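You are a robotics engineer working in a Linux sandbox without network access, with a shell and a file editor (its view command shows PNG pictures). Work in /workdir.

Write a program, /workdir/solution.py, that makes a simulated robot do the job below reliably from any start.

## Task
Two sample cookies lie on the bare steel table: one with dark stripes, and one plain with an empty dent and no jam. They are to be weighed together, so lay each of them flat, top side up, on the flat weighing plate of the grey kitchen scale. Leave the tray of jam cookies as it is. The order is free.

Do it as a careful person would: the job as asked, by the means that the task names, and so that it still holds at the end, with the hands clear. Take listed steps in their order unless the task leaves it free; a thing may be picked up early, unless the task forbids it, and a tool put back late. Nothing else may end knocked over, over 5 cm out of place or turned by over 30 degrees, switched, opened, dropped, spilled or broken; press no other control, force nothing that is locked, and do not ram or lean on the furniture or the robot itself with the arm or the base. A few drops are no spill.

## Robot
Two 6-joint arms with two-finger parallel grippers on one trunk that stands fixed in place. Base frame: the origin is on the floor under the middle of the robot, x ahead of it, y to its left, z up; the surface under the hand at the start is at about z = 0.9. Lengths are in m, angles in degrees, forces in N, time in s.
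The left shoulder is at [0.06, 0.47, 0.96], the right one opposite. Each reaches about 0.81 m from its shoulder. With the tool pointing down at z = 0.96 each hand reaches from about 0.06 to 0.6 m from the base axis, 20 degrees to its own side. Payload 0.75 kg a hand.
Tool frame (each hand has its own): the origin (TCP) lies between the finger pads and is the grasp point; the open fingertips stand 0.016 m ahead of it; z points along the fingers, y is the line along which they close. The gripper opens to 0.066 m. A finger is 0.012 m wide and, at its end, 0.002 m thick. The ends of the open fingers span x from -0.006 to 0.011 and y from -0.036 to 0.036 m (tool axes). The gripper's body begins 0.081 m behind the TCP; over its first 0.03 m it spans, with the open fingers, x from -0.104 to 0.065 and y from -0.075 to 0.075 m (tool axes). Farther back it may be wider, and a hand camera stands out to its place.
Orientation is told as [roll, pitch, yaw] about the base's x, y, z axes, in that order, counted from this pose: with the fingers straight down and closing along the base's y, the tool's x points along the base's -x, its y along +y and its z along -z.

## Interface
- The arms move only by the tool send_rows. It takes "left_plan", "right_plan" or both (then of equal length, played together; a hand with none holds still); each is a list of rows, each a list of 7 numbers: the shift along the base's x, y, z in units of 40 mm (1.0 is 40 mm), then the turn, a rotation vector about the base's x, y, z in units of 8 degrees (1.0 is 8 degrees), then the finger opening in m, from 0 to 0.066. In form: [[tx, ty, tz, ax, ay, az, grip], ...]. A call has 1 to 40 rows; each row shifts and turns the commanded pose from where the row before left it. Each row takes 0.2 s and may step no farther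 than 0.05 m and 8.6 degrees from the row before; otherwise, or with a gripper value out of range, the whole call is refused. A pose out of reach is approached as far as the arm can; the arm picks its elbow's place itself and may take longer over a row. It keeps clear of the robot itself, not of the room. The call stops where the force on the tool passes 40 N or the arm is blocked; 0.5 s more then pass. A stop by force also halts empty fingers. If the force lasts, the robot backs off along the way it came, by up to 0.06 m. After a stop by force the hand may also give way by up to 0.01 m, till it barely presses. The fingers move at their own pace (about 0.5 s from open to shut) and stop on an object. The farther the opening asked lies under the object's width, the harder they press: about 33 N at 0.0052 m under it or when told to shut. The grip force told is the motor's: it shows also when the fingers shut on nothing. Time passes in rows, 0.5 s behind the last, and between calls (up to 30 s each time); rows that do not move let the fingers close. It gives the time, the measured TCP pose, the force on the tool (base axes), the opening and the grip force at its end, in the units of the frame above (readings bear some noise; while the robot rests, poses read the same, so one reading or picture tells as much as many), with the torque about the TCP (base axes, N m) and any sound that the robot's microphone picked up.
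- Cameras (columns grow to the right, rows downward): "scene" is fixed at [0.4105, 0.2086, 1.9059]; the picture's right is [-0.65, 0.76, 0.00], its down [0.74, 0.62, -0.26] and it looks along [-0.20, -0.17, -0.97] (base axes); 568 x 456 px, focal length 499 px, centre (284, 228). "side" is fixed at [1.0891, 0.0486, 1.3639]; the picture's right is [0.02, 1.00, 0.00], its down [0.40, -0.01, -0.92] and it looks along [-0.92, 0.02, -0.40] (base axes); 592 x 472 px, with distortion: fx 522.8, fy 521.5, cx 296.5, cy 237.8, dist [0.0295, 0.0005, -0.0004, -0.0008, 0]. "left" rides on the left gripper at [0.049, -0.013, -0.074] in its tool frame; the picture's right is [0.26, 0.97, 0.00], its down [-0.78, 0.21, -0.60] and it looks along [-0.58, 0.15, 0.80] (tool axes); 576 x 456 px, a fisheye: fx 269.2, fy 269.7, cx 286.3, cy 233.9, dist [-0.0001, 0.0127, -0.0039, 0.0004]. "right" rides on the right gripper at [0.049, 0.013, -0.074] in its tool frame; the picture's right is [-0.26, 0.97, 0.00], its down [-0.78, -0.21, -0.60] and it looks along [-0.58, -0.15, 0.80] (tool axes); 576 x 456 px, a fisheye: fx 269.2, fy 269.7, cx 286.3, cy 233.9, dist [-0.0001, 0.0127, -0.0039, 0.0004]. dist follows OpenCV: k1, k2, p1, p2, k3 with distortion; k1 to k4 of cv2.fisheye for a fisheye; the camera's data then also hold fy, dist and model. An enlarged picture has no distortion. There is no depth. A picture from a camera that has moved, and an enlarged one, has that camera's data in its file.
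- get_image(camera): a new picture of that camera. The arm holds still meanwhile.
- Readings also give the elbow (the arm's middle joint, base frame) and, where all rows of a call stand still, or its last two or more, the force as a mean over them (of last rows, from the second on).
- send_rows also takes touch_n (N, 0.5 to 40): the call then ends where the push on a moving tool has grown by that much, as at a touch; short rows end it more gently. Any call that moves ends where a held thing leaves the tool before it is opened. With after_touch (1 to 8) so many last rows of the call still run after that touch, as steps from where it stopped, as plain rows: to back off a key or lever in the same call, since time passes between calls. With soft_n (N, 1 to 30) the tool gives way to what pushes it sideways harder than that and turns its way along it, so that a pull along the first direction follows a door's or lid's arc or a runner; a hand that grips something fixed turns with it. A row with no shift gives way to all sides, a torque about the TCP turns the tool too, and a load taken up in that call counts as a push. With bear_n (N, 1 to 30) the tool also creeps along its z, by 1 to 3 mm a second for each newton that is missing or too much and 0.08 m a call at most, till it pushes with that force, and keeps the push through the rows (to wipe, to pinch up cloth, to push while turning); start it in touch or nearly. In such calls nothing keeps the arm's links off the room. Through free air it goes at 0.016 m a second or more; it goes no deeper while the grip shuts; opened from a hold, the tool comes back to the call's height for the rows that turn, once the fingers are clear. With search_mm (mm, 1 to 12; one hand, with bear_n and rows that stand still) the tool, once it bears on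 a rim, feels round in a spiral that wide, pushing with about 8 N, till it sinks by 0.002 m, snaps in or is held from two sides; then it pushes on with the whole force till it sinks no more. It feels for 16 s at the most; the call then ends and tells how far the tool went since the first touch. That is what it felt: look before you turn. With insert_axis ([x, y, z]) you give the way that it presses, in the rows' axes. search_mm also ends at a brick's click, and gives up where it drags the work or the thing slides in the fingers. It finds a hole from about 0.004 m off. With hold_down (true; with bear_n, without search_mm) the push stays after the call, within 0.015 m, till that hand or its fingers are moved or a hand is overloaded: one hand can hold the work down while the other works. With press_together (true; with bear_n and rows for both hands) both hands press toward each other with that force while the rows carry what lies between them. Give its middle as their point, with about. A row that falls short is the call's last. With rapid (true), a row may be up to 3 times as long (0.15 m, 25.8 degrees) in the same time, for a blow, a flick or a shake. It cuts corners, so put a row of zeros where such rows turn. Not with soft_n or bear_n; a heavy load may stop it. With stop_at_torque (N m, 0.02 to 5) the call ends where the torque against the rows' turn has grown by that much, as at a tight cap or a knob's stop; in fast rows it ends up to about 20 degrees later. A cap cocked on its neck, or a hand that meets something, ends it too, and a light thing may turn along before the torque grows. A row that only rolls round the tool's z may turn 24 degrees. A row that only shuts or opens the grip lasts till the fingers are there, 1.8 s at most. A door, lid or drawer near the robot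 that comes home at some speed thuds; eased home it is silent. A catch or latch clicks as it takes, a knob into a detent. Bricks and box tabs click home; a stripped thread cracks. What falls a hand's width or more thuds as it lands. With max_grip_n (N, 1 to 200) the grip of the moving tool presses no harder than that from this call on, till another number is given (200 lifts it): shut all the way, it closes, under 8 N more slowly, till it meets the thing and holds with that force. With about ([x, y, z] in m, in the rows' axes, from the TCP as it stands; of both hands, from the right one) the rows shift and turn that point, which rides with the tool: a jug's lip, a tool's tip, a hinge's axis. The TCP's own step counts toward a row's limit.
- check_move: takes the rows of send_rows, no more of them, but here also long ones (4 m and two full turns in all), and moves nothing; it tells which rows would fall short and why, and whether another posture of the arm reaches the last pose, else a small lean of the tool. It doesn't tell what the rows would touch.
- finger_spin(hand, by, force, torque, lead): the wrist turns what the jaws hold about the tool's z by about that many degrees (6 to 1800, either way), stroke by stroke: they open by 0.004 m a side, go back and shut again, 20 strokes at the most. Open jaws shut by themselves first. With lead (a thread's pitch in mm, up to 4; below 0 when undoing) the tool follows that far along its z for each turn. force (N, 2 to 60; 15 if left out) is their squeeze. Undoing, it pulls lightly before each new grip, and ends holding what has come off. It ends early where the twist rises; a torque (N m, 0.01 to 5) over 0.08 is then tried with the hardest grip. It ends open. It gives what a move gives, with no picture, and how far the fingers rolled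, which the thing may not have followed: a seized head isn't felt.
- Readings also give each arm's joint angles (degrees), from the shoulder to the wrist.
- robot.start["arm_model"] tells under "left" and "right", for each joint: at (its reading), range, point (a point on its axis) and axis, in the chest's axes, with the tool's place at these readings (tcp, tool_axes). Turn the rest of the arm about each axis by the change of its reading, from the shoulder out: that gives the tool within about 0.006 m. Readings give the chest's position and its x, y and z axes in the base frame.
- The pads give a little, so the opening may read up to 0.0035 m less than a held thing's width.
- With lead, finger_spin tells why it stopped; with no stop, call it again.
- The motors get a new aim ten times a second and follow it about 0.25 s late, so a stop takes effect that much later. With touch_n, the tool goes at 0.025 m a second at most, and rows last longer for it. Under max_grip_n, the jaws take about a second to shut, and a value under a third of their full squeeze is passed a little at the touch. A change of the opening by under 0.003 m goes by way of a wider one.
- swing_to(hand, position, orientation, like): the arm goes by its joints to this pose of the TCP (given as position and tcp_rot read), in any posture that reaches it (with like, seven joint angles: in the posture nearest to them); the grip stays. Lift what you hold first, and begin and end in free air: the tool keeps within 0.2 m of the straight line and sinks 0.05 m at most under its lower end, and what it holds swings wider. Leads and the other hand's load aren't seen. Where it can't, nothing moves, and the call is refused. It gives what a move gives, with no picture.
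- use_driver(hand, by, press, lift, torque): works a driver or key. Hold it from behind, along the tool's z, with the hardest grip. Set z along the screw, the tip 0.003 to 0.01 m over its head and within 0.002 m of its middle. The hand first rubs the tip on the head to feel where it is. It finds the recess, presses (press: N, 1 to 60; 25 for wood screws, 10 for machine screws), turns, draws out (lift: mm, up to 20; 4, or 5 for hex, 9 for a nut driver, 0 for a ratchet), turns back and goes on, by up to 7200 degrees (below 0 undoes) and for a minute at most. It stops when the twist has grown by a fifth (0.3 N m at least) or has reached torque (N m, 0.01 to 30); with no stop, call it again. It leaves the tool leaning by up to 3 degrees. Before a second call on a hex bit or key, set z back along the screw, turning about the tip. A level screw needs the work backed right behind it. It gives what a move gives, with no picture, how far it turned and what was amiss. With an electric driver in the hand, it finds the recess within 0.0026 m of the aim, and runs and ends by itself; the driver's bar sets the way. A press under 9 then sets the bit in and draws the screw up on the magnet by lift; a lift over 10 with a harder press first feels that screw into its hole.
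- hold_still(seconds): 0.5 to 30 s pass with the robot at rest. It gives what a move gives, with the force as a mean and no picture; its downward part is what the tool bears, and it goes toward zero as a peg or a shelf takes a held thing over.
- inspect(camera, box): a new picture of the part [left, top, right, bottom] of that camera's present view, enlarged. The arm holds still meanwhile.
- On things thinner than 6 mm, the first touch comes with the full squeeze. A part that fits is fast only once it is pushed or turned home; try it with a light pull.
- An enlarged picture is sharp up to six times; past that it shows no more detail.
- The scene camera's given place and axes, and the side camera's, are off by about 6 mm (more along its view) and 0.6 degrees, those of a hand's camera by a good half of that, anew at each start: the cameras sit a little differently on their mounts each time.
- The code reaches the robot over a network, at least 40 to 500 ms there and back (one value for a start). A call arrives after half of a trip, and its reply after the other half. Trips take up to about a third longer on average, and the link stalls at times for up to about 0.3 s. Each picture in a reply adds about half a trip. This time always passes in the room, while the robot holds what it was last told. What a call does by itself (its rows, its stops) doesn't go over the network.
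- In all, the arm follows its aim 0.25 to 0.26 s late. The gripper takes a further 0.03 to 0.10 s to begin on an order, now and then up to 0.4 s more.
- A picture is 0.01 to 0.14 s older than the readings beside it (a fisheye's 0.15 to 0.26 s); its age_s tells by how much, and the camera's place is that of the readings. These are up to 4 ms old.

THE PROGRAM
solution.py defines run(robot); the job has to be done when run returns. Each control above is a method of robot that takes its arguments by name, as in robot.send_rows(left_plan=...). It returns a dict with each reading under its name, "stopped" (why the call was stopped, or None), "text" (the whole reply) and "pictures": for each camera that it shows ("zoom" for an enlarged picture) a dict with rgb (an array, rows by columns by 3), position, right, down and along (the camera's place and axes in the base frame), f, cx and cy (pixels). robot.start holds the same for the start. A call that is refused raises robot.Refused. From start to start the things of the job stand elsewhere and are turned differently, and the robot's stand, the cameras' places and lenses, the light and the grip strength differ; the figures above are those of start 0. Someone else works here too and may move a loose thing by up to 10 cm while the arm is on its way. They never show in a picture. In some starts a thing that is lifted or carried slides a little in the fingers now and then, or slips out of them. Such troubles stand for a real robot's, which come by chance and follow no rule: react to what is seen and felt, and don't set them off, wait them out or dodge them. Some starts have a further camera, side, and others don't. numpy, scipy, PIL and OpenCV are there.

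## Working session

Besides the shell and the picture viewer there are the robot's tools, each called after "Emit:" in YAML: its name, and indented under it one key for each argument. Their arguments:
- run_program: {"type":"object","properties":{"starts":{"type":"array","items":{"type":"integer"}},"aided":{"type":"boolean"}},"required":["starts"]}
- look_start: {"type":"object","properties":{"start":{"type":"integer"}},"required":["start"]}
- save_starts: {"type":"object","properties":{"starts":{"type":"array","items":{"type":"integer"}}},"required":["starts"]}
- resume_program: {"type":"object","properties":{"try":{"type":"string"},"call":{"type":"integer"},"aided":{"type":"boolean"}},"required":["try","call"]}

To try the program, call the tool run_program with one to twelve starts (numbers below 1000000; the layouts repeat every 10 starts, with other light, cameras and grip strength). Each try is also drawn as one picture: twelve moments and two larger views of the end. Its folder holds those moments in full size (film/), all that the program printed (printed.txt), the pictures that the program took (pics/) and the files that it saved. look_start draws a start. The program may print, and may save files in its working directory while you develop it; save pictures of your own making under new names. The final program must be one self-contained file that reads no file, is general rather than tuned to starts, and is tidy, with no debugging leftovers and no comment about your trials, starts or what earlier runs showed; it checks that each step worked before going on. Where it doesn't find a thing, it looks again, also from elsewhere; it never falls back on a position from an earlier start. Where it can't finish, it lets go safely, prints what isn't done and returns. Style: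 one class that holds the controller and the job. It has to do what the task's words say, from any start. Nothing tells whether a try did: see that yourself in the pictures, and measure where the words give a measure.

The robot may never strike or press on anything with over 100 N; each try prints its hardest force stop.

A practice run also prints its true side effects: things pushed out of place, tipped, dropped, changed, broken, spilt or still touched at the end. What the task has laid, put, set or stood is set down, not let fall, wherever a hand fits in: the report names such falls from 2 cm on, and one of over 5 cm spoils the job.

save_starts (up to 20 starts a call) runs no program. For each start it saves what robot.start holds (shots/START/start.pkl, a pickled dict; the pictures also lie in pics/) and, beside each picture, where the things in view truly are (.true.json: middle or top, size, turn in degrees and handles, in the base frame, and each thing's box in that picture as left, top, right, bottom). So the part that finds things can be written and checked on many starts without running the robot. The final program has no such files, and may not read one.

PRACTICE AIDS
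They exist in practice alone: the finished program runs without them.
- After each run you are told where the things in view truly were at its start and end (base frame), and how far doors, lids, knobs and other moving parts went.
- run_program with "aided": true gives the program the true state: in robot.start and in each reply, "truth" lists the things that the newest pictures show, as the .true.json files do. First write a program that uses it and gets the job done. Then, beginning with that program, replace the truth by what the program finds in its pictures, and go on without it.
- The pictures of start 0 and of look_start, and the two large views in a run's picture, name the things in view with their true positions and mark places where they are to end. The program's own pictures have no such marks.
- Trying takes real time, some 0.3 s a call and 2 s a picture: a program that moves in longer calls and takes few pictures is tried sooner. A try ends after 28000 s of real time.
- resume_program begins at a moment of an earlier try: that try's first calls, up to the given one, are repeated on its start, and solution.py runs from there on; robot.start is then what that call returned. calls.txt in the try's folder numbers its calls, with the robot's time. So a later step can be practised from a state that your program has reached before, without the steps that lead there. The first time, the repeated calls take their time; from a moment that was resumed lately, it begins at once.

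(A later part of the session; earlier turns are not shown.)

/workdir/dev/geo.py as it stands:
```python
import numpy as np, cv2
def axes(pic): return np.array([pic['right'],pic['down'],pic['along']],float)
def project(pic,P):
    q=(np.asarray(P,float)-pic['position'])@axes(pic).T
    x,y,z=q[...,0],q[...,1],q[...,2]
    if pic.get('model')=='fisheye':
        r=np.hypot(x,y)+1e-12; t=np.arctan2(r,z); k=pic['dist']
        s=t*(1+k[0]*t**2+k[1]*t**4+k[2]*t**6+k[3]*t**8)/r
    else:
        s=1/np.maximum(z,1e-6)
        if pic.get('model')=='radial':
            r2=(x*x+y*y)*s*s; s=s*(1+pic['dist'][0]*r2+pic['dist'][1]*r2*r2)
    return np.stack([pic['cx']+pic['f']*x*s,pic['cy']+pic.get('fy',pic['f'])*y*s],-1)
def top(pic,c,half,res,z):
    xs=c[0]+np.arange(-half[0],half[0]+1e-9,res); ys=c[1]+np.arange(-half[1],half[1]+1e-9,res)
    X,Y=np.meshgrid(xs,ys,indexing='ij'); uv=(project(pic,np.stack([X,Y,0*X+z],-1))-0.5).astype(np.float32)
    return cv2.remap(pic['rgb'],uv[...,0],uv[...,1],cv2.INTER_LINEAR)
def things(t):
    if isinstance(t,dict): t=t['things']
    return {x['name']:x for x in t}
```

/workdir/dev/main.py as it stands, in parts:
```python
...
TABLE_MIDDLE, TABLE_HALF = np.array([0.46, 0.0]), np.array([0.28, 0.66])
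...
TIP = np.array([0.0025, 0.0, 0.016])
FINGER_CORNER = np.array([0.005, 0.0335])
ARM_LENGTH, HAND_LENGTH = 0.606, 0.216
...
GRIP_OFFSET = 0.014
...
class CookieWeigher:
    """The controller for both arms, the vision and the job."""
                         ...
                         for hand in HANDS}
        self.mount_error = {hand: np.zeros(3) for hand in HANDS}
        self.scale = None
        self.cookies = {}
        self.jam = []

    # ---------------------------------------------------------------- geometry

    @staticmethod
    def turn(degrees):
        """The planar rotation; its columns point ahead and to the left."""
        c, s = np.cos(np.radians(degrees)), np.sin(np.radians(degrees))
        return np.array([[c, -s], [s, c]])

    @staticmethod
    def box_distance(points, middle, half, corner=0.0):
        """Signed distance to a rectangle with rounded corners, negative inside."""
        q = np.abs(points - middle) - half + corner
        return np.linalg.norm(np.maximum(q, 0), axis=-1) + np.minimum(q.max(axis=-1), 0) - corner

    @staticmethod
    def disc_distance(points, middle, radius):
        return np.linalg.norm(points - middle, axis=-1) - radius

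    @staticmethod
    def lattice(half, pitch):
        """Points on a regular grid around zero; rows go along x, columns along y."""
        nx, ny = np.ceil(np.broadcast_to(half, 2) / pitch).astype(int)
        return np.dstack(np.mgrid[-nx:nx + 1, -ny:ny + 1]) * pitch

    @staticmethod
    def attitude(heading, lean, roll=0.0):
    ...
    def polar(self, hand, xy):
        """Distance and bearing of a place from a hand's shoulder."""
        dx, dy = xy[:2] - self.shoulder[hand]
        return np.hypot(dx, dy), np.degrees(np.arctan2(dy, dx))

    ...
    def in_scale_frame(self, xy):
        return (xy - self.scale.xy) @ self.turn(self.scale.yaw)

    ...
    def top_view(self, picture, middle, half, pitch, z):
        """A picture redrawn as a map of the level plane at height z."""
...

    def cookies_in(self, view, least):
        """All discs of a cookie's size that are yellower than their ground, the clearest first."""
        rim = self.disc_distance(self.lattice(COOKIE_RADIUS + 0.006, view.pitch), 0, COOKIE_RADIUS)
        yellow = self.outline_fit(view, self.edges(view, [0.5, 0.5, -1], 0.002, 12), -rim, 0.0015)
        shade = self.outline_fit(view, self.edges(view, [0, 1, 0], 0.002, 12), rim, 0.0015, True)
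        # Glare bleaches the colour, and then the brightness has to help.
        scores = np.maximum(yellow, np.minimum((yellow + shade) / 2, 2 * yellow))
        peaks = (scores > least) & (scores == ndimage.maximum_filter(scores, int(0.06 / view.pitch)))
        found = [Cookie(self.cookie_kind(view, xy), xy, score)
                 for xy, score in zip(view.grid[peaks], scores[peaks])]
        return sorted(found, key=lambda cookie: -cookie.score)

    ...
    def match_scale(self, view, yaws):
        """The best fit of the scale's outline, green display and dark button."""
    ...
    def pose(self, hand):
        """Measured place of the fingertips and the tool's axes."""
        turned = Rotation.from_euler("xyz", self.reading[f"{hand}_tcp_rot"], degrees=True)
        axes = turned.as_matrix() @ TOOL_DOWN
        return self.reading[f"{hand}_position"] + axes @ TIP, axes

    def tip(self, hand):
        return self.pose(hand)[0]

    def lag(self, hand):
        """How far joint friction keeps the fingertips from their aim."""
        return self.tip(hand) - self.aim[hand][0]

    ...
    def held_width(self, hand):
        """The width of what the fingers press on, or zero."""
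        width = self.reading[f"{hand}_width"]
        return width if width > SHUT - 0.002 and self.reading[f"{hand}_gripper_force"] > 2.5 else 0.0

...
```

```bash
cd /workdir && sed -i 's/FINGER_CORNER = np.array(\[0.005, 0.0335\])/FINGER_CORNER = np.array([0.007, 0.0335])/; /^        return errors$/d' dev/main.py && cat > dev/harness.py <<'EOF'


import pickle, builtins, traceback
class Spy:
    def __init__(s,r): s.r=r; s.start=r.start; s.Refused=r.Refused; s.truth={}; s.log=[]; s.last=r.start; s.tag=''; s.up(r.start); s.n=0
    def up(s,o):
        t=o.get('truth') or []
        for x in (t['things'] if isinstance(t,dict) else t): s.truth[x['name']]=x
    def __getattr__(s,name):
        def call(**kw):
            o=getattr(s.r,name)(**kw); s.up(o); s.n+=1
            if 'left_position' in o: s.last=o
            for cam,p in (o.get('pictures') or {}).items():
                s.log.append(dict(tag=s.tag,n=s.n,cam=kw.get('camera'),zoom=cam=='zoom',pic=p,truth=dict(s.truth),mount=dict(s.owner.mount_error),read={k:v for k,v in s.last.items() if k not in('pictures','truth','text')}))
            return o
        return call
NAME={'plain':'plain test cookie','striped':'striped cookie'}
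mm=lambda v:'('+','.join(f'{x*1e3:.1f}' for x in np.atleast_1d(v))+')'
class Dev(CookieWeigher):
    def __init__(s,robot):
        s.mf=open('moves.txt','w'); s.rf=open('res.txt','w'); s.ev=[]; super().__init__(Spy(robot)); s.robot.owner=s
    def say(s,*a): print(*a,file=s.rf,flush=True); print('##',*a,file=s.mf,flush=True)
    def true(s,kind):
        t=s.robot.truth.get(NAME[kind]); return np.array(t['centre']) if t else np.full(3,np.nan)
    def pan(s):
        t=s.robot.truth.get('kitchen scale pan'); return np.array(t['top']) if t else np.full(3,np.nan)
    def line(s,h,tag):
        o=s.reading; F=s.turn(s.polar(h,s.tip(h))[1]); l=s.lag(h); f=np.array(o[h+'_ft_force'])
        print(s.robot.n,f"{o['time']:.1f}",h[0],tag,'tip',mm(s.tip(h)-[0,0,.9]),'lag',mm([*(l[:2]@F),l[2]]),'F',np.r_[f[:2]@F,f[2]].round(0),f'roll {np.degrees(s.pose(h)[1][2,1]):.1f} w',o[h+'_width'],o[h+'_gripper_force'],*o['text'].split('chest axes')[1].split('\n')[1:],file=s.mf,flush=True)
    def move(s,h,*a,**k):
        try: return super().move(h,*a,**k)
        finally: s.line(h,'mv')
    def press(s,h,*a,**k):
        try: return super().press(h,*a,**k)
        finally: s.line(h,'press')
    def set_fingers(s,h,*a,**k):
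        try: return super().set_fingers(h,*a,**k)
        finally: s.line(h,'grip'); s.ws.append(round(s.held_width(h)*1e3,1))
    ws=[]
    def survey(s,*a):
        s.robot.tag=('survey',); super().survey(*a); out=f'survey@{s.robot.n}'
        if s.scale:
            out+=f' scale {mm(s.scale.xy)} {s.scale.yaw} {s.scale.score:.2f}'
            for k,c in s.cookies.items():
                out+=f' | {k} {c.score:.2f} rel{mm(s.in_scale_frame(c.xy))}'
                if s.robot.truth: out+=f' true{mm(s.true(k)[:2]-s.pan()[:2])} t{s.robot.truth.get(NAME[k],{}).get("tilt")}'
        s.say(out)
    def sight(s,h,kind,near,z):
        s.robot.tag=('sight',h,kind,near,z); r=super().sight(h,kind,near,z); print('## sight',mm(r),file=s.mf); return r
    def level(s,a,spot):
        s.robot.tag=('level',); r=super().level(a,spot); s.lv=r; return r
    def grasp(s,a,place,floor):
        s.say(f' {a.hand} {s.c.kind} head {a.heading:.0f} swerve {a.heading-s.polar(a.hand,s.c.xy)[1]:.0f} lean {a.lean} travel {mm(a.travel)} roll {s.lv[0]:.1f} table {mm(s.lv[1]-.9)} place-true {mm((place-s.true(s.c.kind)[:2])@s.turn(a.heading))} mount {mm(s.mount_error[a.hand])}')
        s.ws=[]
        try: super().grasp(a,place,floor)
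        finally: s.say(f'  grasp@{s.robot.n} z{mm(s.tip(a.hand)[2]-floor)} along{mm((s.tip(a.hand)[:2]-place)@s.turn(a.heading))} w',s.ws,s.reading[a.hand+'_gripper_force'])
    def find_slot(s,h,slot,near,roll,z):
        s.robot.tag=('held',h,s.c.kind,slot,near,roll,z,tuple(s.scale)); r=super().find_slot(h,slot,near,roll,z)
        F=s.turn(s.polar(h,slot)[1])
        if s.robot.truth:
            t=s.true(s.c.kind); want=s.tip(h)[:2]+GRIP_OFFSET*F[:,0]+(slot-s.scale.xy)-(t[:2]-s.pan()[:2])
            s.say(f'  held dead err {mm((near-want)@F)} seen err {mm((r-want)@F)} z {t[2]} tilt',s.robot.truth[NAME[s.c.kind]]['tilt'],'w',s.reading[h+'_width'])
        else: s.say('  held seen-dead',mm((r-near)@F),'w',s.reading[h+'_width'])
        return r
    def transfer(s,a,c,slot):
        s.c=c
        try: super().transfer(a,c,slot); s.say('  laid for',mm(s.in_scale_frame(slot)))
        except Exception as e: s.say('  FAIL call',s.robot.n,c.kind,str(e)[:110]); raise
def run(robot):
    d=Dev(robot)
    try: d.run()
    except Exception: d.say(traceback.format_exc()); raise
    finally: pickle.dump((d.robot.log,d.ev),open('log.pkl','wb'))
EOF
cat > dev/t1.py <<'EOF'
import pickle,glob,sys,json,time; sys.path.insert(0,'dev')
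from main import *
from geo import things
from multiprocessing import Pool
cv2.setNumThreads(1)
c=CookieWeigher.__new__(CookieWeigher)
def test(a):
    s,cam=a
    T={}
    for f in glob.glob(f'shots/{s}/pics/*.true.json'): T.update(things(json.load(open(f))))
    P=pickle.load(open(f'shots/{s}/start.pkl','rb'))['pictures']
    if cam not in P: return None
    pic=P[cam]
    v=c.top_view(pic,TABLE_MIDDLE,TABLE_HALF,0.002,0.918); F=c.cookies_in(v,0.45); out=f'{cam}{s}'
    for k,n in(('striped','striped cookie'),('plain','plain test cookie')):
        out+=f' |{k[0]}'
        for f in F:
            if f.kind==k:
                e=(f.xy-T[n]['centre'][:2])*1e3 if n in T else [99,99]; out+=f' {f.score:.2f}'+('' if np.hypot(*e)<40 else 'X')
    out+=f' |jam {sum(f.kind=="jam" for f in F)}'
    v=c.top_view(pic,TABLE_MIDDLE,TABLE_HALF,0.003,0.918); S=c.match_scale(v,np.arange(-180,180,4)); e=(S.xy-T['kitchen scale pan']['top'][:2])*1e3
    S2=c.match_scale(v,np.arange(20,340,8))
    return out+f' | scale {S.score:.2f} ({e[0]:.0f},{e[1]:.0f}) {S.yaw:.0f} false {S2.score:.2f}'
if __name__=='__main__':
    with Pool(4) as p:
        for o in p.imap(test,[(s,cam) for cam in ('scene','side') for s in range(20,40)]):
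            if o: print(o)
EOF
nproc; time python3 dev/t1.py; cat dev/main.py dev/harness.py > solution.py
```

```text
2
scene20 |s 0.82 0.57X |p 0.87 |jam 11 | scale 0.44 (-2,1) 0 false 0.31
scene21 |s 0.83 0.51X |p 0.88 |jam 8 | scale 0.66 (-2,-9) 0 false 0.26
scene22 |s 0.78 |p 0.82 |jam 5 | scale 0.67 (-10,4) 0 false 0.30
scene23 |s 0.82 |p 0.82 |jam 6 | scale 0.59 (-4,-3) 0 false 0.34
scene24 |s 0.83 |p 0.82 |jam 0 | scale 0.66 (1,-6) 0 false 0.24
scene25 |s 0.83 |p 0.83 |jam 6 | scale 0.63 (5,13) 0 false 0.34
scene26 |s 0.83 |p 0.83 |jam 1 | scale 0.62 (-11,3) 0 false 0.24
scene27 |s 0.71 |p 0.83 |jam 0 | scale 0.60 (-11,-6) 0 false 0.23
scene28 |s 0.82 |p 0.81 |jam 4 | scale 0.55 (-2,-15) 0 false 0.30
scene29 |s 0.84 |p 0.88 |jam 5 | scale 0.56 (-13,-3) 0 false 0.33
scene30 |s 0.82 0.54X |p 0.84 |jam 10 | scale 0.64 (7,4) 0 false 0.33
scene31 |s 0.82 0.56X |p 0.88 |jam 11 | scale 0.65 (-8,-3) 0 false 0.27
scene32 |s 0.75 |p 0.80 |jam 5 | scale 0.70 (-4,-8) 0 false 0.30
scene33 |s 0.81 |p 0.81 |jam 6 | scale 0.59 (5,-3) 0 false 0.33
scene34 |s 0.84 |p 0.86 |jam 2 | scale 0.62 (1,9) 0 false 0.25
scene35 |s 0.83 |p 0.83 |jam 3 | scale 0.65 (-1,-2) 0 false 0.28
scene36 |s 0.60 |p 0.81 |jam 5 | scale 0.49 (-5,12) 0 false 0.30
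scene37 |s 0.56X 0.53 |p |jam 3 | scale 0.65 (4,-6) 0 false 0.28
scene38 |s 0.84 |p 0.83 |jam 2 | scale 0.63 (10,0) 0 false 0.24
scene39 |s 0.83 |p 0.88 |jam 6 | scale 0.64 (8,6) 0 false 0.29
side20 |s 0.61X 0.60X 0.59X 0.56 0.54X |p 0.54 |jam 1 | scale 0.58 (-5,1) 0 false 0.27
side21 |s 0.54 |p 0.46 |jam 0 | scale 0.61 (-8,6) 0 false 0.28
side22 |s 0.48X |p 0.50 |jam 0 | scale 0.63 (-10,-8) 0 false 0.26
side23 |s 0.50X 0.49X |p |jam 0 | scale 0.52 (-10,12) 0 false 0.26
side24 |s 0.58X |p 0.58 |jam 0 | scale 0.69 (-2,-6) 0 false 0.23
side25 |s 0.63X 0.58X 0.48X |p 0.57 |jam 0 | scale 0.60 (-7,1) 0 false 0.24
side26 |s 0.58 |p 0.61 |jam 0 | scale 0.69 (10,0) 0 false 0.24
side27 |s 0.46X |p 0.48X |jam 0 | scale 0.65 (16,6) 0 false 0.23
side28 |s 0.62X 0.60X 0.52X 0.52 |p 0.54 |jam 0 | scale 0.64 (-5,-9) 0 false 0.26
side29 |s |p 0.49 |jam 0 | scale 0.60 (2,6) 0 false 0.34
side30 |s 0.62X 0.53 |p 0.54 |jam 0 | scale 0.59 (1,1) 0 false 0.27
side31 |s 0.71X 0.67X 0.54 0.50X 0.49X 0.48X 0.46X |p 0.64 |jam 0 | scale 0.57 (-5,0) 0 false 0.27
side32 |s 0.56X |p 0.60 |jam 0 | scale 0.56 (5,-5) 0 false 0.25
side33 |s 0.62X 0.60X 0.56X |p 0.53 |jam 0 | scale 0.61 (-1,-3) 0 false 0.26
side34 |s |p 0.61 |jam 0 | scale 0.64 (-2,-6) 0 false 0.36
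side35 |s 0.62X 0.62X 0.58 0.58X |p 0.59 |jam 0 | scale 0.67 (-7,-5) 0 false 0.26
side36 |s 0.47 0.46X |p 0.49 |jam 0 | scale 0.69 (10,-3) 0 false 0.28
side37 |s 0.58 |p 0.58 |jam 0 | scale 0.61 (-5,0) 0 false 0.24
side38 |s |p 0.54 |jam 0 | scale 0.63 (-5,-6) 0 false 0.25
side39 |s 0.65X 0.63X 0.62X 0.58X 0.57X 0.57X 0.56 |p 0.57 |jam 0 | scale 0.51 (-4,6) 0 false 0.27
real	1m6.943s
user	2m11.322s
sys	0m0.754s
```

```bash
cd /workdir && python3 -c "
import pickle,cv2,numpy as np
ims=[pickle.load(open(f'shots/{s}/start.pkl','rb'))['pictures']['scene']['rgb'][...,::-1] for s in (37,36,20,31)]
ims=[cv2.resize(i,(760,610)) for i in ims]
cv2.imwrite('dev/v_a1.png',np.vstack([np.hstack(ims[:2]),np.hstack(ims[2:])]))"
```

```text
(no output)
```

View /workdir/dev/v_a1.png

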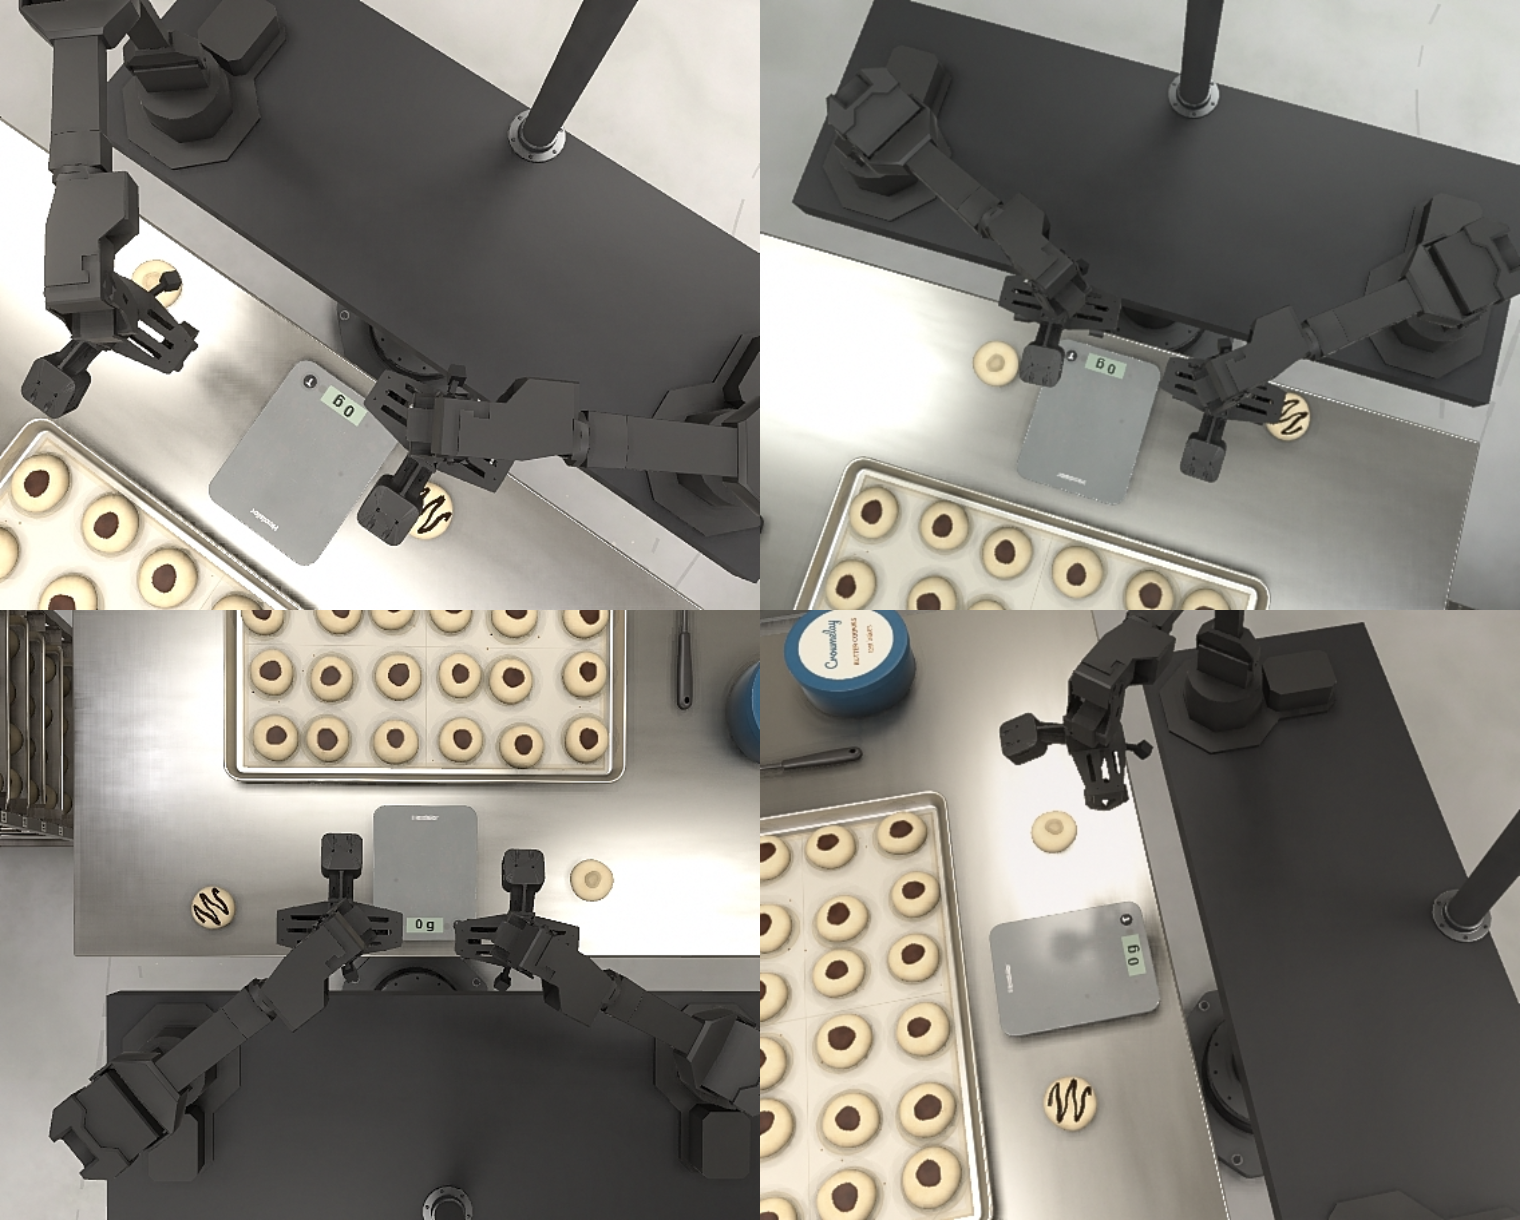

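```bash
cd /workdir && cat > dev/t4.py <<'EOF'
import pickle,glob,sys,json,time,collections; sys.path.insert(0,'dev')
from main import *
from geo import things
c=CookieWeigher.__new__(CookieWeigher)
R=collections.defaultdict(list)
def feats(pic,xy):
    v=c.top_view(pic,xy,0.035,0.001,0.918); r=np.linalg.norm(v.grid-xy,axis=-1)
    if not v.valid[r<0.022].all(): return None
    top=(r<0.028)&v.valid; g=v.rgb[...,1]; dark=top&(g<0.58*np.percentile(g[top],85))
    col=v.rgb[dark].mean(0) if dark.any() else np.ones(3)
    return dark[top].mean(), ndimage.distance_transform_edt(dark).max(), (col[0]-col[1])/(col[0]+col[1]), dark[r<0.012].mean(), dark[top&(r>0.02)].mean()
def test(cam,pic,T):
    v=c.top_view(pic,TABLE_MIDDLE,TABLE_HALF,0.002,0.918)
    for f in c.cookies_in(v,0.45):
        k='other'
        for kk,n in(('striped','striped cookie'),('plain','plain test cookie')):
            if n in T and np.linalg.norm(f.xy-T[n]['centre'][:2])<0.045: k=kk
        ft=feats(pic,f.xy)
        if ft: R[cam,k].append((f.score,*ft))
for s in range(60):
    T={}
    for f in glob.glob(f'shots/{s}/pics/*.true.json'): T.update(things(json.load(open(f))))
    for cam,pic in pickle.load(open(f'shots/{s}/start.pkl','rb'))['pictures'].items(): test(cam if cam[0]=='s' else 'hand',pic,T)
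for s in (0,1,2,3,14,5,6,7,8,9):
    L=pickle.load(open(f'runs/007_start{s}/log.pkl','rb')); test('parked',L[0]['pic'],things(L[0]['truth']))
pickle.dump(dict(R),open('/tmp/R.pkl','wb'))
for k in sorted(R):
    a=np.array(R[k]); print(k,len(a),' '.join(n+str(np.percentile(a[:,i],[0,5,50,95,100]).round(2)) for i,n in enumerate(('score','share','thick','red'))))
EOF
time python3 dev/t4.py
```

```text
('hand', 'other') 668 score[0.45 0.46 0.6  0.71 0.79] share[0.   0.09 0.22 0.34 0.55] thick[ 1.    4.    8.25 12.53 14.56] red[0.03 0.07 0.11 0.15 0.19]
('hand', 'plain') 48 score[0.46 0.49 0.64 0.8  0.82] share[0.   0.   0.   0.21 0.54] thick[ 0.   0.   0.   9.2 16.4] red[-0.01  0.    0.    0.06  0.06]
('hand', 'striped') 64 score[0.47 0.49 0.74 0.84 0.88] share[0.04 0.27 0.37 0.54 0.79] thick[ 4.    4.12  5.   12.7  20.62] red[-0.    0.04  0.07  0.1   0.12]
('parked', 'other') 58 score[0.46 0.52 0.66 0.73 0.74] share[0.26 0.27 0.31 0.38 0.41] thick[13.04 13.42 14.56 15.84 16.55] red[0.07 0.08 0.14 0.17 0.19]
('parked', 'plain') 10 score[0.79 0.8  0.83 0.88 0.88] share[0. 0. 0. 0. 0.] thick[0. 0. 0. 0. 0.] red[0. 0. 0. 0. 0.]
('parked', 'striped') 10 score[0.76 0.77 0.83 0.85 0.86] share[0.29 0.31 0.4  0.44 0.44] thick[4.12 4.28 5.   5.26 5.39] red[0.03 0.05 0.1  0.13 0.13]
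('scene', 'other') 339 score[0.45 0.51 0.66 0.74 0.79] share[0.21 0.27 0.32 0.38 0.41] thick[10.63 13.42 14.56 16.   16.55] red[0.07 0.1  0.14 0.18 0.19]
('scene', 'plain') 60 score[0.55 0.65 0.83 0.88 0.88] share[0.   0.   0.   0.18 0.49] thick[ 0.    0.    0.    8.94 15.62] red[0.   0.   0.   0.03 0.04]
('scene', 'striped') 60 score[0.47 0.58 0.82 0.86 0.87] share[0.29 0.35 0.41 0.54 0.64] thick[ 4.12  4.47  5.    9.91 12.08] red[0.03 0.04 0.1  0.14 0.17]
('side', 'other') 204 score[0.45 0.46 0.56 0.65 0.71] share[0.   0.08 0.2  0.31 0.36] thick[ 0.    3.61 10.2  14.   15.3 ] red[0.   0.06 0.15 0.2  0.23]
('side', 'plain') 56 score[0.46 0.48 0.56 0.64 0.73] share[0.   0.   0.   0.03 0.08] thick[0. 0. 0. 2. 3.] red[0.   0.   0.   0.06 0.08]
('side', 'striped') 53 score[0.46 0.49 0.56 0.64 0.65] share[0.14 0.18 0.24 0.39 0.44] thick[4.   4.33 5.   6.18 6.71] red[0.03 0.04 0.07 0.11 0.13]
real	0m27.770s
user	0m25.238s
sys	0m2.830s
```

```bash
cd /workdir && python3 - <<'EOF'
import re
s=open('dev/main.py').read()
a=s.index('    @staticmethod\n    def cookie_kind'); b=s.index('    def cookies_in')
s=s[:a]+'''    @staticmethod
    def cookie_kind(view, xy):
        """Tells the cookies apart by what is dark on top: nothing, a thick blob or thin lines."""
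        radius = np.linalg.norm(view.grid - xy, axis=-1)
        if not view.valid[radius < 0.022].all():
            return None
        top, green = (radius < 0.028) & view.valid, view.rgb[..., 1]
        dark = top & (green < 0.58 * np.percentile(green[top], 85))
        if dark[top].mean() < 0.06:
            return "plain"
        if ndimage.distance_transform_edt(dark, view.pitch).max() > 0.0085:
            return "jam"
        spread = min(dark[radius < 0.012].mean(), dark[top & (radius > 0.02)].mean())
        return "striped" if spread > 0.12 else None

'''+s[b:]
open('dev/main.py','w').write(s)
EOF
cat dev/main.py dev/harness.py > solution.py
```

```text
(no output)
```

Emit:
run_program:
  starts: [0,1,2,3]
  aided: true

```text
start 0: the program ran to its end; ended at 125 s after 91 calls; force stops 0; side effects: none; picture: runs/018_start0/film.png
truly, at the start (base frame, m): striped cookie middle [0.332, 0.397, 0.91], turned -45.0 degrees; kitchen scale pan top [0.408, 0.05, 0.918], turned -90.0 degrees; plain test cookie middle [0.379, -0.228, 0.91], turned 142.0 degrees; kitchen scale tare button middle [0.304, -0.005, 0.919], slid to -0.0 (shut 0.0, open 0.002); kitchen scale middle [0.39, 0.05, 0.909], turned -90.0 degrees; jam cookie middle [0.598, -0.109, 0.913], turned -45.0 degrees; jam cookie middle [0.608, 0.209, 0.913], turned 128.0 degrees; jam cookie middle [0.604, 0.098, 0.913], turned -115.0 degrees; jam cookie middle [0.608, -0.009, 0.913], turned -63.0 degrees; jam cookie middle [0.61, 0.295, 0.912], turned 18.0 degrees; jam cookie middle [0.61, -0.217, 0.913], turned 56.0 degrees; jam cookie middle [0.706, 0.203, 0.913], turned 180.0 degrees
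truly, at the end (base frame, m): striped cookie middle [0.435, 0.07, 0.928], turned -92.0 degrees; kitchen scale pan top [0.407, 0.05, 0.918], turned -90.0 degrees; plain test cookie middle [0.382, 0.018, 0.928], turned 150.0 degrees; kitchen scale tare button middle [0.304, -0.006, 0.919], slid to -0.0 (shut 0.0, open 0.002); kitchen scale middle [0.389, 0.05, 0.909], turned -90.0 degrees
truly, parts that move: kitchen scale tare button slides from 0 (shut) to 2 (open) mm: -0 at the start, -0 to -0 on the way, -0 at the end
Both sample cookies lie on the weighing plate.

start 1: the program ran to its end; ended at 130 s after 87 calls; force stops 0; side effects: none; picture: runs/018_start1/film.png
truly, at the start (base frame, m): striped cookie middle [0.424, 0.185, 0.91], turned 165.0 degrees; kitchen scale pan top [0.408, 0.0, 0.918], turned -90.0 degrees; plain test cookie middle [0.384, -0.227, 0.91], turned -58.0 degrees; kitchen scale tare button middle [0.304, -0.055, 0.919], slid to -0.0 (shut 0.0, open 0.002); kitchen scale middle [0.39, 0.0, 0.909], turned -90.0 degrees; jam cookie middle [0.598, -0.159, 0.913], turned -45.0 degrees; jam cookie middle [0.608, -0.059, 0.913], turned -63.0 degrees; jam cookie middle [0.61, -0.267, 0.913], turned 56.0 degrees; jam cookie middle [0.604, 0.048, 0.913], turned -115.0 degrees; jam cookie middle [0.608, 0.159, 0.913], turned 128.0 degrees; jam cookie middle [0.705, -0.14, 0.913], turned 58.0 degrees; jam cookie middle [0.61, 0.245, 0.912], turned 18.0 degrees; jam cookie middle [0.714, -0.057, 0.913], turned 158.0 degrees; jam cookie middle [0.717, -0.263, 0.913], turned -165.0 degrees
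truly, at the end (base frame, m): striped cookie middle [0.384, 0.027, 0.928], turned 165.0 degrees; kitchen scale pan top [0.408, 0.0, 0.918], turned -90.0 degrees; plain test cookie middle [0.436, -0.026, 0.928], turned -43.0 degrees; kitchen scale tare button middle [0.304, -0.055, 0.919], slid to -0.0 (shut 0.0, open 0.002); kitchen scale middle [0.39, 0.0, 0.909], turned -90.0 degrees
truly, parts that move: kitchen scale tare button slides from 0 (shut) to 2 (open) mm: -0 at the start, -0 to -0 on the way, -0 at the end
Both sample cookies lie on the weighing plate.

start 2: the program ran to its end; ended at 194 s after 115 calls; force stops 0; side effects: none; picture: runs/018_start2/film.png
truly, at the start (base frame, m): striped cookie middle [0.395, 0.268, 0.91], turned 98.0 degrees; kitchen scale pan top [0.458, 0.05, 0.918], turned -90.0 degrees; plain test cookie middle [0.437, -0.243, 0.91], turned 120.0 degrees; kitchen scale tare button middle [0.354, -0.005, 0.919], slid to -0.0 (shut 0.0, open 0.002); kitchen scale middle [0.44, 0.05, 0.909], turned -90.0 degrees; jam cookie middle [0.658, 0.209, 0.913], turned 128.0 degrees; jam cookie middle [0.654, 0.098, 0.913], turned -115.0 degrees; jam cookie middle [0.66, 0.295, 0.912], turned 18.0 degrees; jam cookie middle [0.648, -0.109, 0.913], turned -45.0 degrees; jam cookie middle [0.658, -0.009, 0.913], turned -63.0 degrees; jam cookie middle [0.66, -0.217, 0.913], turned 56.0 degrees
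truly, at the end (base frame, m): striped cookie middle [0.484, 0.077, 0.928], turned 50.0 degrees; kitchen scale pan top [0.458, 0.05, 0.918], turned -90.0 degrees; plain test cookie middle [0.428, 0.022, 0.928], turned 144.0 degrees; kitchen scale tare button middle [0.354, -0.005, 0.919], slid to -0.0 (shut 0.0, open 0.002); kitchen scale middle [0.44, 0.05, 0.909], turned -90.0 degrees
truly, parts that move: kitchen scale tare button slides from 0 (shut) to 2 (open) mm: -0 at the start, -0 to -0 on the way, -0 at the end
Looking again for the striped cookie: stopped in row 4 (left hand): the held thing left the tool; the commanded pose is now the measured one
Both sample cookies lie on the weighing plate.

start 3: the program ran to its end; ended at 166 s after 106 calls; force stops 0; side effects: none; picture: runs/018_start3/film.png
truly, at the start (base frame, m): striped cookie middle [0.366, 0.32, 0.91], turned 134.0 degrees; kitchen scale pan top [0.458, 0.0, 0.918], turned -90.0 degrees; plain test cookie middle [0.405, -0.325, 0.91], turned 167.0 degrees; kitchen scale tare button middle [0.354, -0.055, 0.919], slid to -0.0 (shut 0.0, open 0.002); kitchen scale middle [0.44, 0.0, 0.909], turned -90.0 degrees; jam cookie middle [0.648, -0.159, 0.913], turned -45.0 degrees; jam cookie middle [0.658, -0.059, 0.913], turned -63.0 degrees; jam cookie middle [0.66, -0.267, 0.913], turned 56.0 degrees; jam cookie middle [0.654, 0.048, 0.913], turned -115.0 degrees; jam cookie middle [0.658, 0.159, 0.913], turned 128.0 degrees; jam cookie middle [0.66, 0.245, 0.912], turned 18.0 degrees
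truly, at the end (base frame, m): striped cookie middle [0.481, 0.028, 0.928], turned 132.0 degrees; kitchen scale pan top [0.458, 0.0, 0.918], turned -90.0 degrees; plain test cookie middle [0.434, -0.028, 0.928], turned -172.0 degrees; kitchen scale tare button middle [0.354, -0.055, 0.919], slid to -0.0 (shut 0.0, open 0.002); kitchen scale middle [0.44, 0.0, 0.909], turned -90.0 degrees
truly, parts that move: kitchen scale tare button slides from 0 (shut) to 2 (open) mm: -0 at the start, -0 to -0 on the way, -0 at the end
Looking again for the striped cookie: it is not under the hand
Both sample cookies lie on the weighing plate.
```

```bash
cd /workdir && for s in 0 1 2 3; do echo == $s; cat runs/018_start$s/res.txt; done; sed -n 1,50p runs/018_start0/moves.txt | cut -c1-130
```

```text
== 0
survey@3 scale (405.0,60.0) 0.0 0.78 | plain 0.90 rel(-29.0,-275.0) true(-29.0,-278.0) t0 | striped 0.83 rel(-78.0,345.0) true(-76.0,347.0) t0
 left striped head -14 swerve 0 lean 8 travel (42.0) roll -1.5 table (1.5) place-true (-1.8,-8.6) mount (-0.8,-4.0,0.0)
  grasp@25 z(2.9) along(1.5,-0.1) w [64.5, 62.0] 16.6
  held dead err (6.1,-5.4) seen err (6.1,-5.4) z 0.938 tilt 1 w 0.0621
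  laid for (27.0,30.0)
survey@46 scale (404.0,61.0) 0.75 0.78 | plain 0.90 rel(-31.6,-275.6) true(-29.0,-278.0) t0 | striped 0.87 rel(27.3,19.6) true(28.0,21.0) t0
 right plain head 39 swerve 0 lean 11 travel (42.0) roll 0.5 table (3.6) place-true (6.3,7.5) mount (1.6,-0.2,0.0)
  grasp@71 z(1.8) along(13.9,-0.2) w [61.6, 0.0, 64.9, 64.7] 18.9
  held dead err (0.5,-2.2) seen err (0.5,-2.2) z 0.938 tilt 1 w 0.0647
  laid for (-29.0,-32.0)
survey@91 scale (404.0,60.0) 0.75 0.78 | plain 0.78 rel(-26.4,-31.7) true(-25.0,-32.0) t0 | striped 0.79 rel(26.3,19.7) true(28.0,20.0) t0
== 1
survey@3 scale (409.0,-6.0) 0.0 0.81 | striped 0.83 rel(18.0,185.0) true(16.0,185.0) t0 | plain 0.84 rel(-25.0,-228.0) true(-24.0,-227.0) t0
 right plain head 36 swerve 0 lean 8 travel (42.0) roll 1.5 table (3.1) place-true (1.3,4.3) mount (2.4,-1.8,0.0)
  grasp@25 z(1.0) along(0.1,-0.1) w [65.0, 64.8] 16.9
  held dead err (3.1,2.6) seen err (3.1,2.6) z 0.939 tilt 1 w 0.0648
  laid for (27.0,-30.0)
survey@42 scale (409.0,-7.0) -0.75 0.80 | plain 0.89 rel(29.3,-24.6) true(28.0,-26.0) t0 | striped 0.83 rel(15.6,186.2) true(16.0,185.0) t0
 left striped head -38 swerve 0 lean 8 travel (42.0) roll 2.5 table (0.7) place-true (5.0,-1.4) mount (1.0,3.6,0.0)
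  grasp@67 z(2.4) along(13.7,-0.7) w [62.1, 0.0, 65.2, 62.7] 15.6
  held dead err (2.0,-0.0) seen err (2.0,-0.0) z 0.94 tilt 0 w 0.0627
  laid for (-27.0,30.0)
survey@87 scale (409.0,-6.0) 0.0 0.79 | striped 0.86 rel(-24.0,27.0) true(-24.0,27.0) t0 | plain 0.83 rel(29.0,-26.0) true(28.0,-26.0) t0
== 2
survey@3 scale (460.0,36.0) 0.0 0.79 | striped 0.83 rel(-63.0,216.0) true(-63.0,218.0) t0 | plain 0.84 rel(-22.0,-295.0) true(-21.0,-293.0) t0
 left striped head -33 swerve 0 lean 10 travel (42.0) roll -1.4 table (2.8) place-true (3.0,-5.6) mount (1.0,-0.8,0.0)
  grasp@25 z(0.5) along(-0.8,-1.1) w [65.6, 65.1] 17.5
  FAIL call 29 striped stopped in row 4 (left hand): the held thing left the tool; the commanded pose is now the measured one
survey@33 scale (460.0,36.0) 0.0 0.79 | striped 0.86 rel(-54.0,169.0) true(-54.0,170.0) t0 | plain 0.85 rel(-22.0,-295.0) true(-21.0,-293.0) t0
 left striped head -37 swerve 0 lean 10 travel (42.0) roll -2.5 table (3.3) place-true (2.7,-5.2) mount (1.6,-0.6,0.0)
  grasp@58 z(0.9) along(13.4,-0.3) w [59.8, 0.0, 65.3, 64.9] 16.6
  held dead err (0.2,-0.5) seen err (0.2,-0.5) z 0.939 tilt 0 w 0.0647
  laid for (27.0,30.0)
survey@74 scale (460.0,36.0) 0.0 0.79 | striped 0.87 rel(27.0,27.0) true(27.0,28.0) t0 | plain 0.84 rel(-22.0,-295.0) true(-21.0,-293.0) t0
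 right plain head 29 swerve 0 lean 15 travel (42.0) roll -0.5 table (0.4) place-true (-1.9,-3.2) mount (1.8,0.4,0.0)
  grasp@96 z(1.5) along(0.5,0.6) w [65.2, 64.6] 16.8
  held dead err (-1.7,3.9) seen err (-1.7,3.9) z 0.939 tilt 0 w 0.0645
  laid for (-27.0,-30.0)
survey@115 scale (459.0,36.0) 0.0 0.78 | plain 0.85 rel(-29.0,-28.0) true(-30.0,-28.0) t0 | striped 0.86 rel(28.0,26.0) true(26.0,27.0) t0
== 3
survey@3 scale (460.0,9.0) 0.75 0.73 | striped 0.87 rel(-87.8,321.2) true(-92.0,320.0) t0 | plain 0.85 rel(-59.3,-327.3) true(-53.0,-325.0) t0
  FAIL call 17 striped it is not under the hand
survey@21 scale (460.0,9.0) 0.75 0.73 | striped 0.86 rel(-10.5,264.2) true(-15.0,264.0) t0 | plain 0.84 rel(-59.3,-327.3) true(-53.0,-325.0) t0
 left striped head -27 swerve 0 lean 15 travel (42.0) roll -3.5 table (4.0) place-true (0.0,-2.5) mount (-0.4,4.0,0.0)
  grasp@46 z(0.7) along(14.5,0.5) w [57.7, 0.0, 65.1, 65.1] 18.3
  held dead err (-0.7,-2.4) seen err (-0.7,-2.4) z 0.938 tilt 1 w 0.065
  laid for (27.0,30.0)
survey@65 scale (460.0,9.0) 0.75 0.72 | striped 0.87 rel(23.3,25.7) true(24.0,27.0) t0 | plain 0.85 rel(-59.3,-327.3) true(-53.0,-326.0) t0
 right plain head 24 swerve 0 lean 9 travel (42.0) roll -2.6 table (1.3) place-true (1.8,0.7) mount (3.0,3.2,0.0)
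  grasp@87 z(0.9) along(1.4,0.1) w [63.8, 63.3] 19.0
  held dead err (4.1,-3.2) seen err (4.1,-3.2) z 0.938 tilt 1 w 0.0628
  laid for (-29.0,-31.0)
survey@106 scale (460.0,8.0) 0.0 0.71 | striped 0.83 rel(23.0,27.0) true(23.0,28.0) t0 | plain 0.79 rel(-26.0,-30.0) true(-24.0,-28.0) t0
1 2.8 l mv tip (153.0,216.1,139.9) lag (0.4,0.6,-0.1) F [13.  2.  7.] roll -0.9 w 0.0662 0.0
2 5.5 r mv tip (153.7,-214.9,142.6) lag (1.8,-0.8,2.6) F [12. -1.  5.] roll 0.9 w 0.0659 0.1
## survey@3 scale (405.0,60.0) 0.0 0.78 | plain 0.90 rel(-29.0,-275.0) true(-29.0,-278.0) t0 | striped 0.83 rel(-78.0,345.0) true(
4 11.6 l mv tip (301.9,410.9,91.3) lag (-0.8,-0.2,1.3) F [14. -0.  5.] roll -0.7 w 0.0662 0.1
## sight (330.0,397.0)
6 13.1 l mv tip (308.6,484.8,72.5) lag (-1.4,0.7,7.5) F [-0. -2.  8.] roll -0.5 w 0.0662 0.2
8 15.1 l mv tip (308.5,485.3,12.8) lag (-1.5,1.2,7.8) F [ 2. -1.  8.] roll -0.5 w 0.0662 0.0
9 16.9 l press tip (308.8,485.5,2.2) lag (-1.1,1.4,10.0) F [ 1.  0. 13.] roll -0.5 w 0.0661 0.1
10 18.6 l press tip (309.1,485.5,2.1) lag (-0.9,1.4,10.0) F [-5. -0. 18.] roll -0.6 w 0.0661 0.2
11 20.4 l press tip (310.0,485.9,2.4) lag (0.1,1.7,10.0) F [-12.  -4.  19.] roll -4.1 w 0.0653 0.0
12 22.1 l press tip (309.7,485.7,1.4) lag (-0.3,1.5,10.0) F [-0. -0. 12.] roll -2.9 w 0.0653 0.1
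13 23.9 l press tip (309.6,485.7,1.5) lag (-0.4,1.5,10.0) F [ 0.  3. 11.] roll -2.0 w 0.0663 0.1
14 25.2 l mv tip (305.7,484.5,63.4) lag (-4.3,0.6,-3.1) F [  2.  -1. -10.] roll -2.9 w 0.0663 0.0
15 26.8 l mv tip (317.3,402.7,51.5) lag (-1.8,2.5,10.0) F [-0.  1.  8.] roll -2.4 w 0.0663 0.0
## sight (328.0,388.0)
##  left striped head -14 swerve 0 lean 8 travel (42.0) roll -1.5 table (1.5) place-true (-1.8,-8.6) mount (-0.8,-4.0,0.0)
17 28.2 l mv tip (255.9,408.3,51.9) lag (0.1,1.6,5.4) F [13.  1.  2.] roll -2.4 w 0.0663 0.1
18 29.6 l mv tip (258.4,408.1,17.5) lag (-2.5,1.8,10.0) F [0. 0. 8.] roll -2.3 w 0.0663 0.0
19 30.8 l mv tip (270.0,404.2,9.2) lag (-8.2,0.4,4.7) F [-12.  -0.  -2.] roll -2.3 w 0.0663 0.1
20 31.9 l mv tip (281.7,400.9,5.4) lag (-8.3,0.9,4.6) F [-12.  -0.  -1.] roll -2.3 w 0.0663 0.0
21 33.0 l mv tip (292.1,397.9,4.0) lag (-7.5,1.1,4.1) F [-11.  -1.  -2.] roll -2.3 w 0.0663 0.1
22 34.2 l mv tip (302.1,395.1,4.0) lag (-7.3,0.8,4.6) F [-13.  -1.  -2.] roll -2.3 w 0.0663 0.1
23 37.0 l mv tip (327.7,388.1,4.2) lag (-7.6,-0.2,5.3) F [-13.  -2.  -1.] roll -2.3 w 0.0663 0.1
24 38.3 l grip tip (329.1,388.1,4.1) lag (-6.2,0.1,5.2) F [-13.  -0.   0.] roll -2.2 w 0.0645 5.3
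25 39.7 l grip tip (329.7,388.6,4.4) lag (-5.8,0.8,5.5) F [-7. -1. -0.] roll -2.1 w 0.062 16.6
##   grasp@25 z(2.9) along(1.5,-0.1) w [64.5, 62.0] 16.6
26 41.4 l mv tip (329.0,388.4,25.4) lag (-6.5,0.4,-3.1) F [  2.  -0. -11.] roll -2.1 w 0.062 19.7
27 42.7 l mv tip (334.2,352.0,23.4) lag (-8.2,1.7,4.8) F [-14.   1.  -1.] roll -2.4 w 0.062 19.8
28 44.1 l mv tip (346.7,310.7,15.6) lag (-7.6,1.5,4.9) F [-14.   0.  -1.] roll -2.5 w 0.062 19.3
29 45.4 l mv tip (358.6,270.1,14.6) lag (-7.7,2.0,4.0) F [-15.   1.  -2.] roll -2.4 w 0.062 19.8
30 46.8 l mv tip (371.2,228.2,15.5) lag (-6.6,1.8,4.0) F [-15.   1.  -3.] roll -2.3 w 0.0621 19.2
31 48.1 l mv tip (370.7,227.7,35.5) lag (-6.7,1.0,-11.0) F [  1.   2. -10.] roll -2.1 w 0.0621 19.5
32 49.7 l mv tip (382.4,187.8,44.4) lag (-7.5,2.0,2.9) F [-16.  -1.  -3.] roll -2.3 w 0.0621 19.8
33 51.2 l mv tip (394.7,144.6,32.6) lag (-5.8,1.1,2.0) F [-19.   1.  -5.] roll -2.4 w 0.0621 19.3
34 52.6 l mv tip (406.1,104.2,33.5) lag (-6.6,1.5,2.0) F [-21.   0.  -5.] roll -2.2 w 0.0621 18.9
##   held dead err (6.1,-5.4) seen err (6.1,-5.4) z 0.938 tilt 1 w 0.0621
36 54.4 l mv tip (423.5,83.4,27.8) lag (-6.0,1.1,1.4) F [-23.   1.  -5.] roll -2.2 w 0.0621 19.0
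37 55.2 l mv tip (424.1,82.5,27.5) lag (-4.7,0.6,3.1) F [-4.  1.  3.] roll -2.2 w 0.0621 18.8
38 56.0 l mv tip (424.8,81.8,27.6) lag (-2.7,0.3,5.2) F [ 5. -0.  6.] roll -2.2 w 0.0621 19.2
39 56.7 l mv tip (424.1,82.9,23.2) lag (-2.5,0.2,2.8) F [14. -0. 10.] roll -2.2 w 0.062 19.1
40 57.5 l mv tip (424.3,82.8,23.1) lag (-1.5,0.0,4.7) F [21.  0. 13.] roll -2.2 w 0.062 19.2
41 58.9 l grip tip (423.3,83.6,21.3) lag (-2.7,-0.1,2.9) F [ 3. -1.  3.] roll -2.2 w 0.066 0.0
42 60.1 l mv tip (415.4,91.4,22.7) lag (-1.8,-0.3,-15.7) F [25.  0. -0.] roll -2.3 w 0.0661 0.1
43 61.6 l mv tip (405.8,101.5,63.9) lag (-3.8,-0.1,-19.5) F [-1.  1. -9.] roll -2.3 w 0.0661 0.2
##   laid for (27.0,30.0)
44 62.6 l mv tip (380.1,128.4,109.5) lag (2.7,-0.3,-10.5) F [21.  2.  4.] roll -2.3 w 0.0661 0.1
45 65.1 l mv tip (153.9,213.5,142.1) lag (3.1,0.5,2.1) F [14.  2.  5.] roll -1.0 w 0.0661 0.0
## survey@46 scale (404.0,61.0) 0.75 0.78 | plain 0.90 rel(-31.6,-275.6) true(-29.0,-278.0) t0 | striped 0.87 rel(27.3,19.6) true(
47 71.1 r mv tip (351.6,-234.0,94.4) lag (-6.0,0.5,4.4) F [-12.   1.  -2.] roll 1.2 w 0.0659 0.0
## sight (382.0,-218.0)
```

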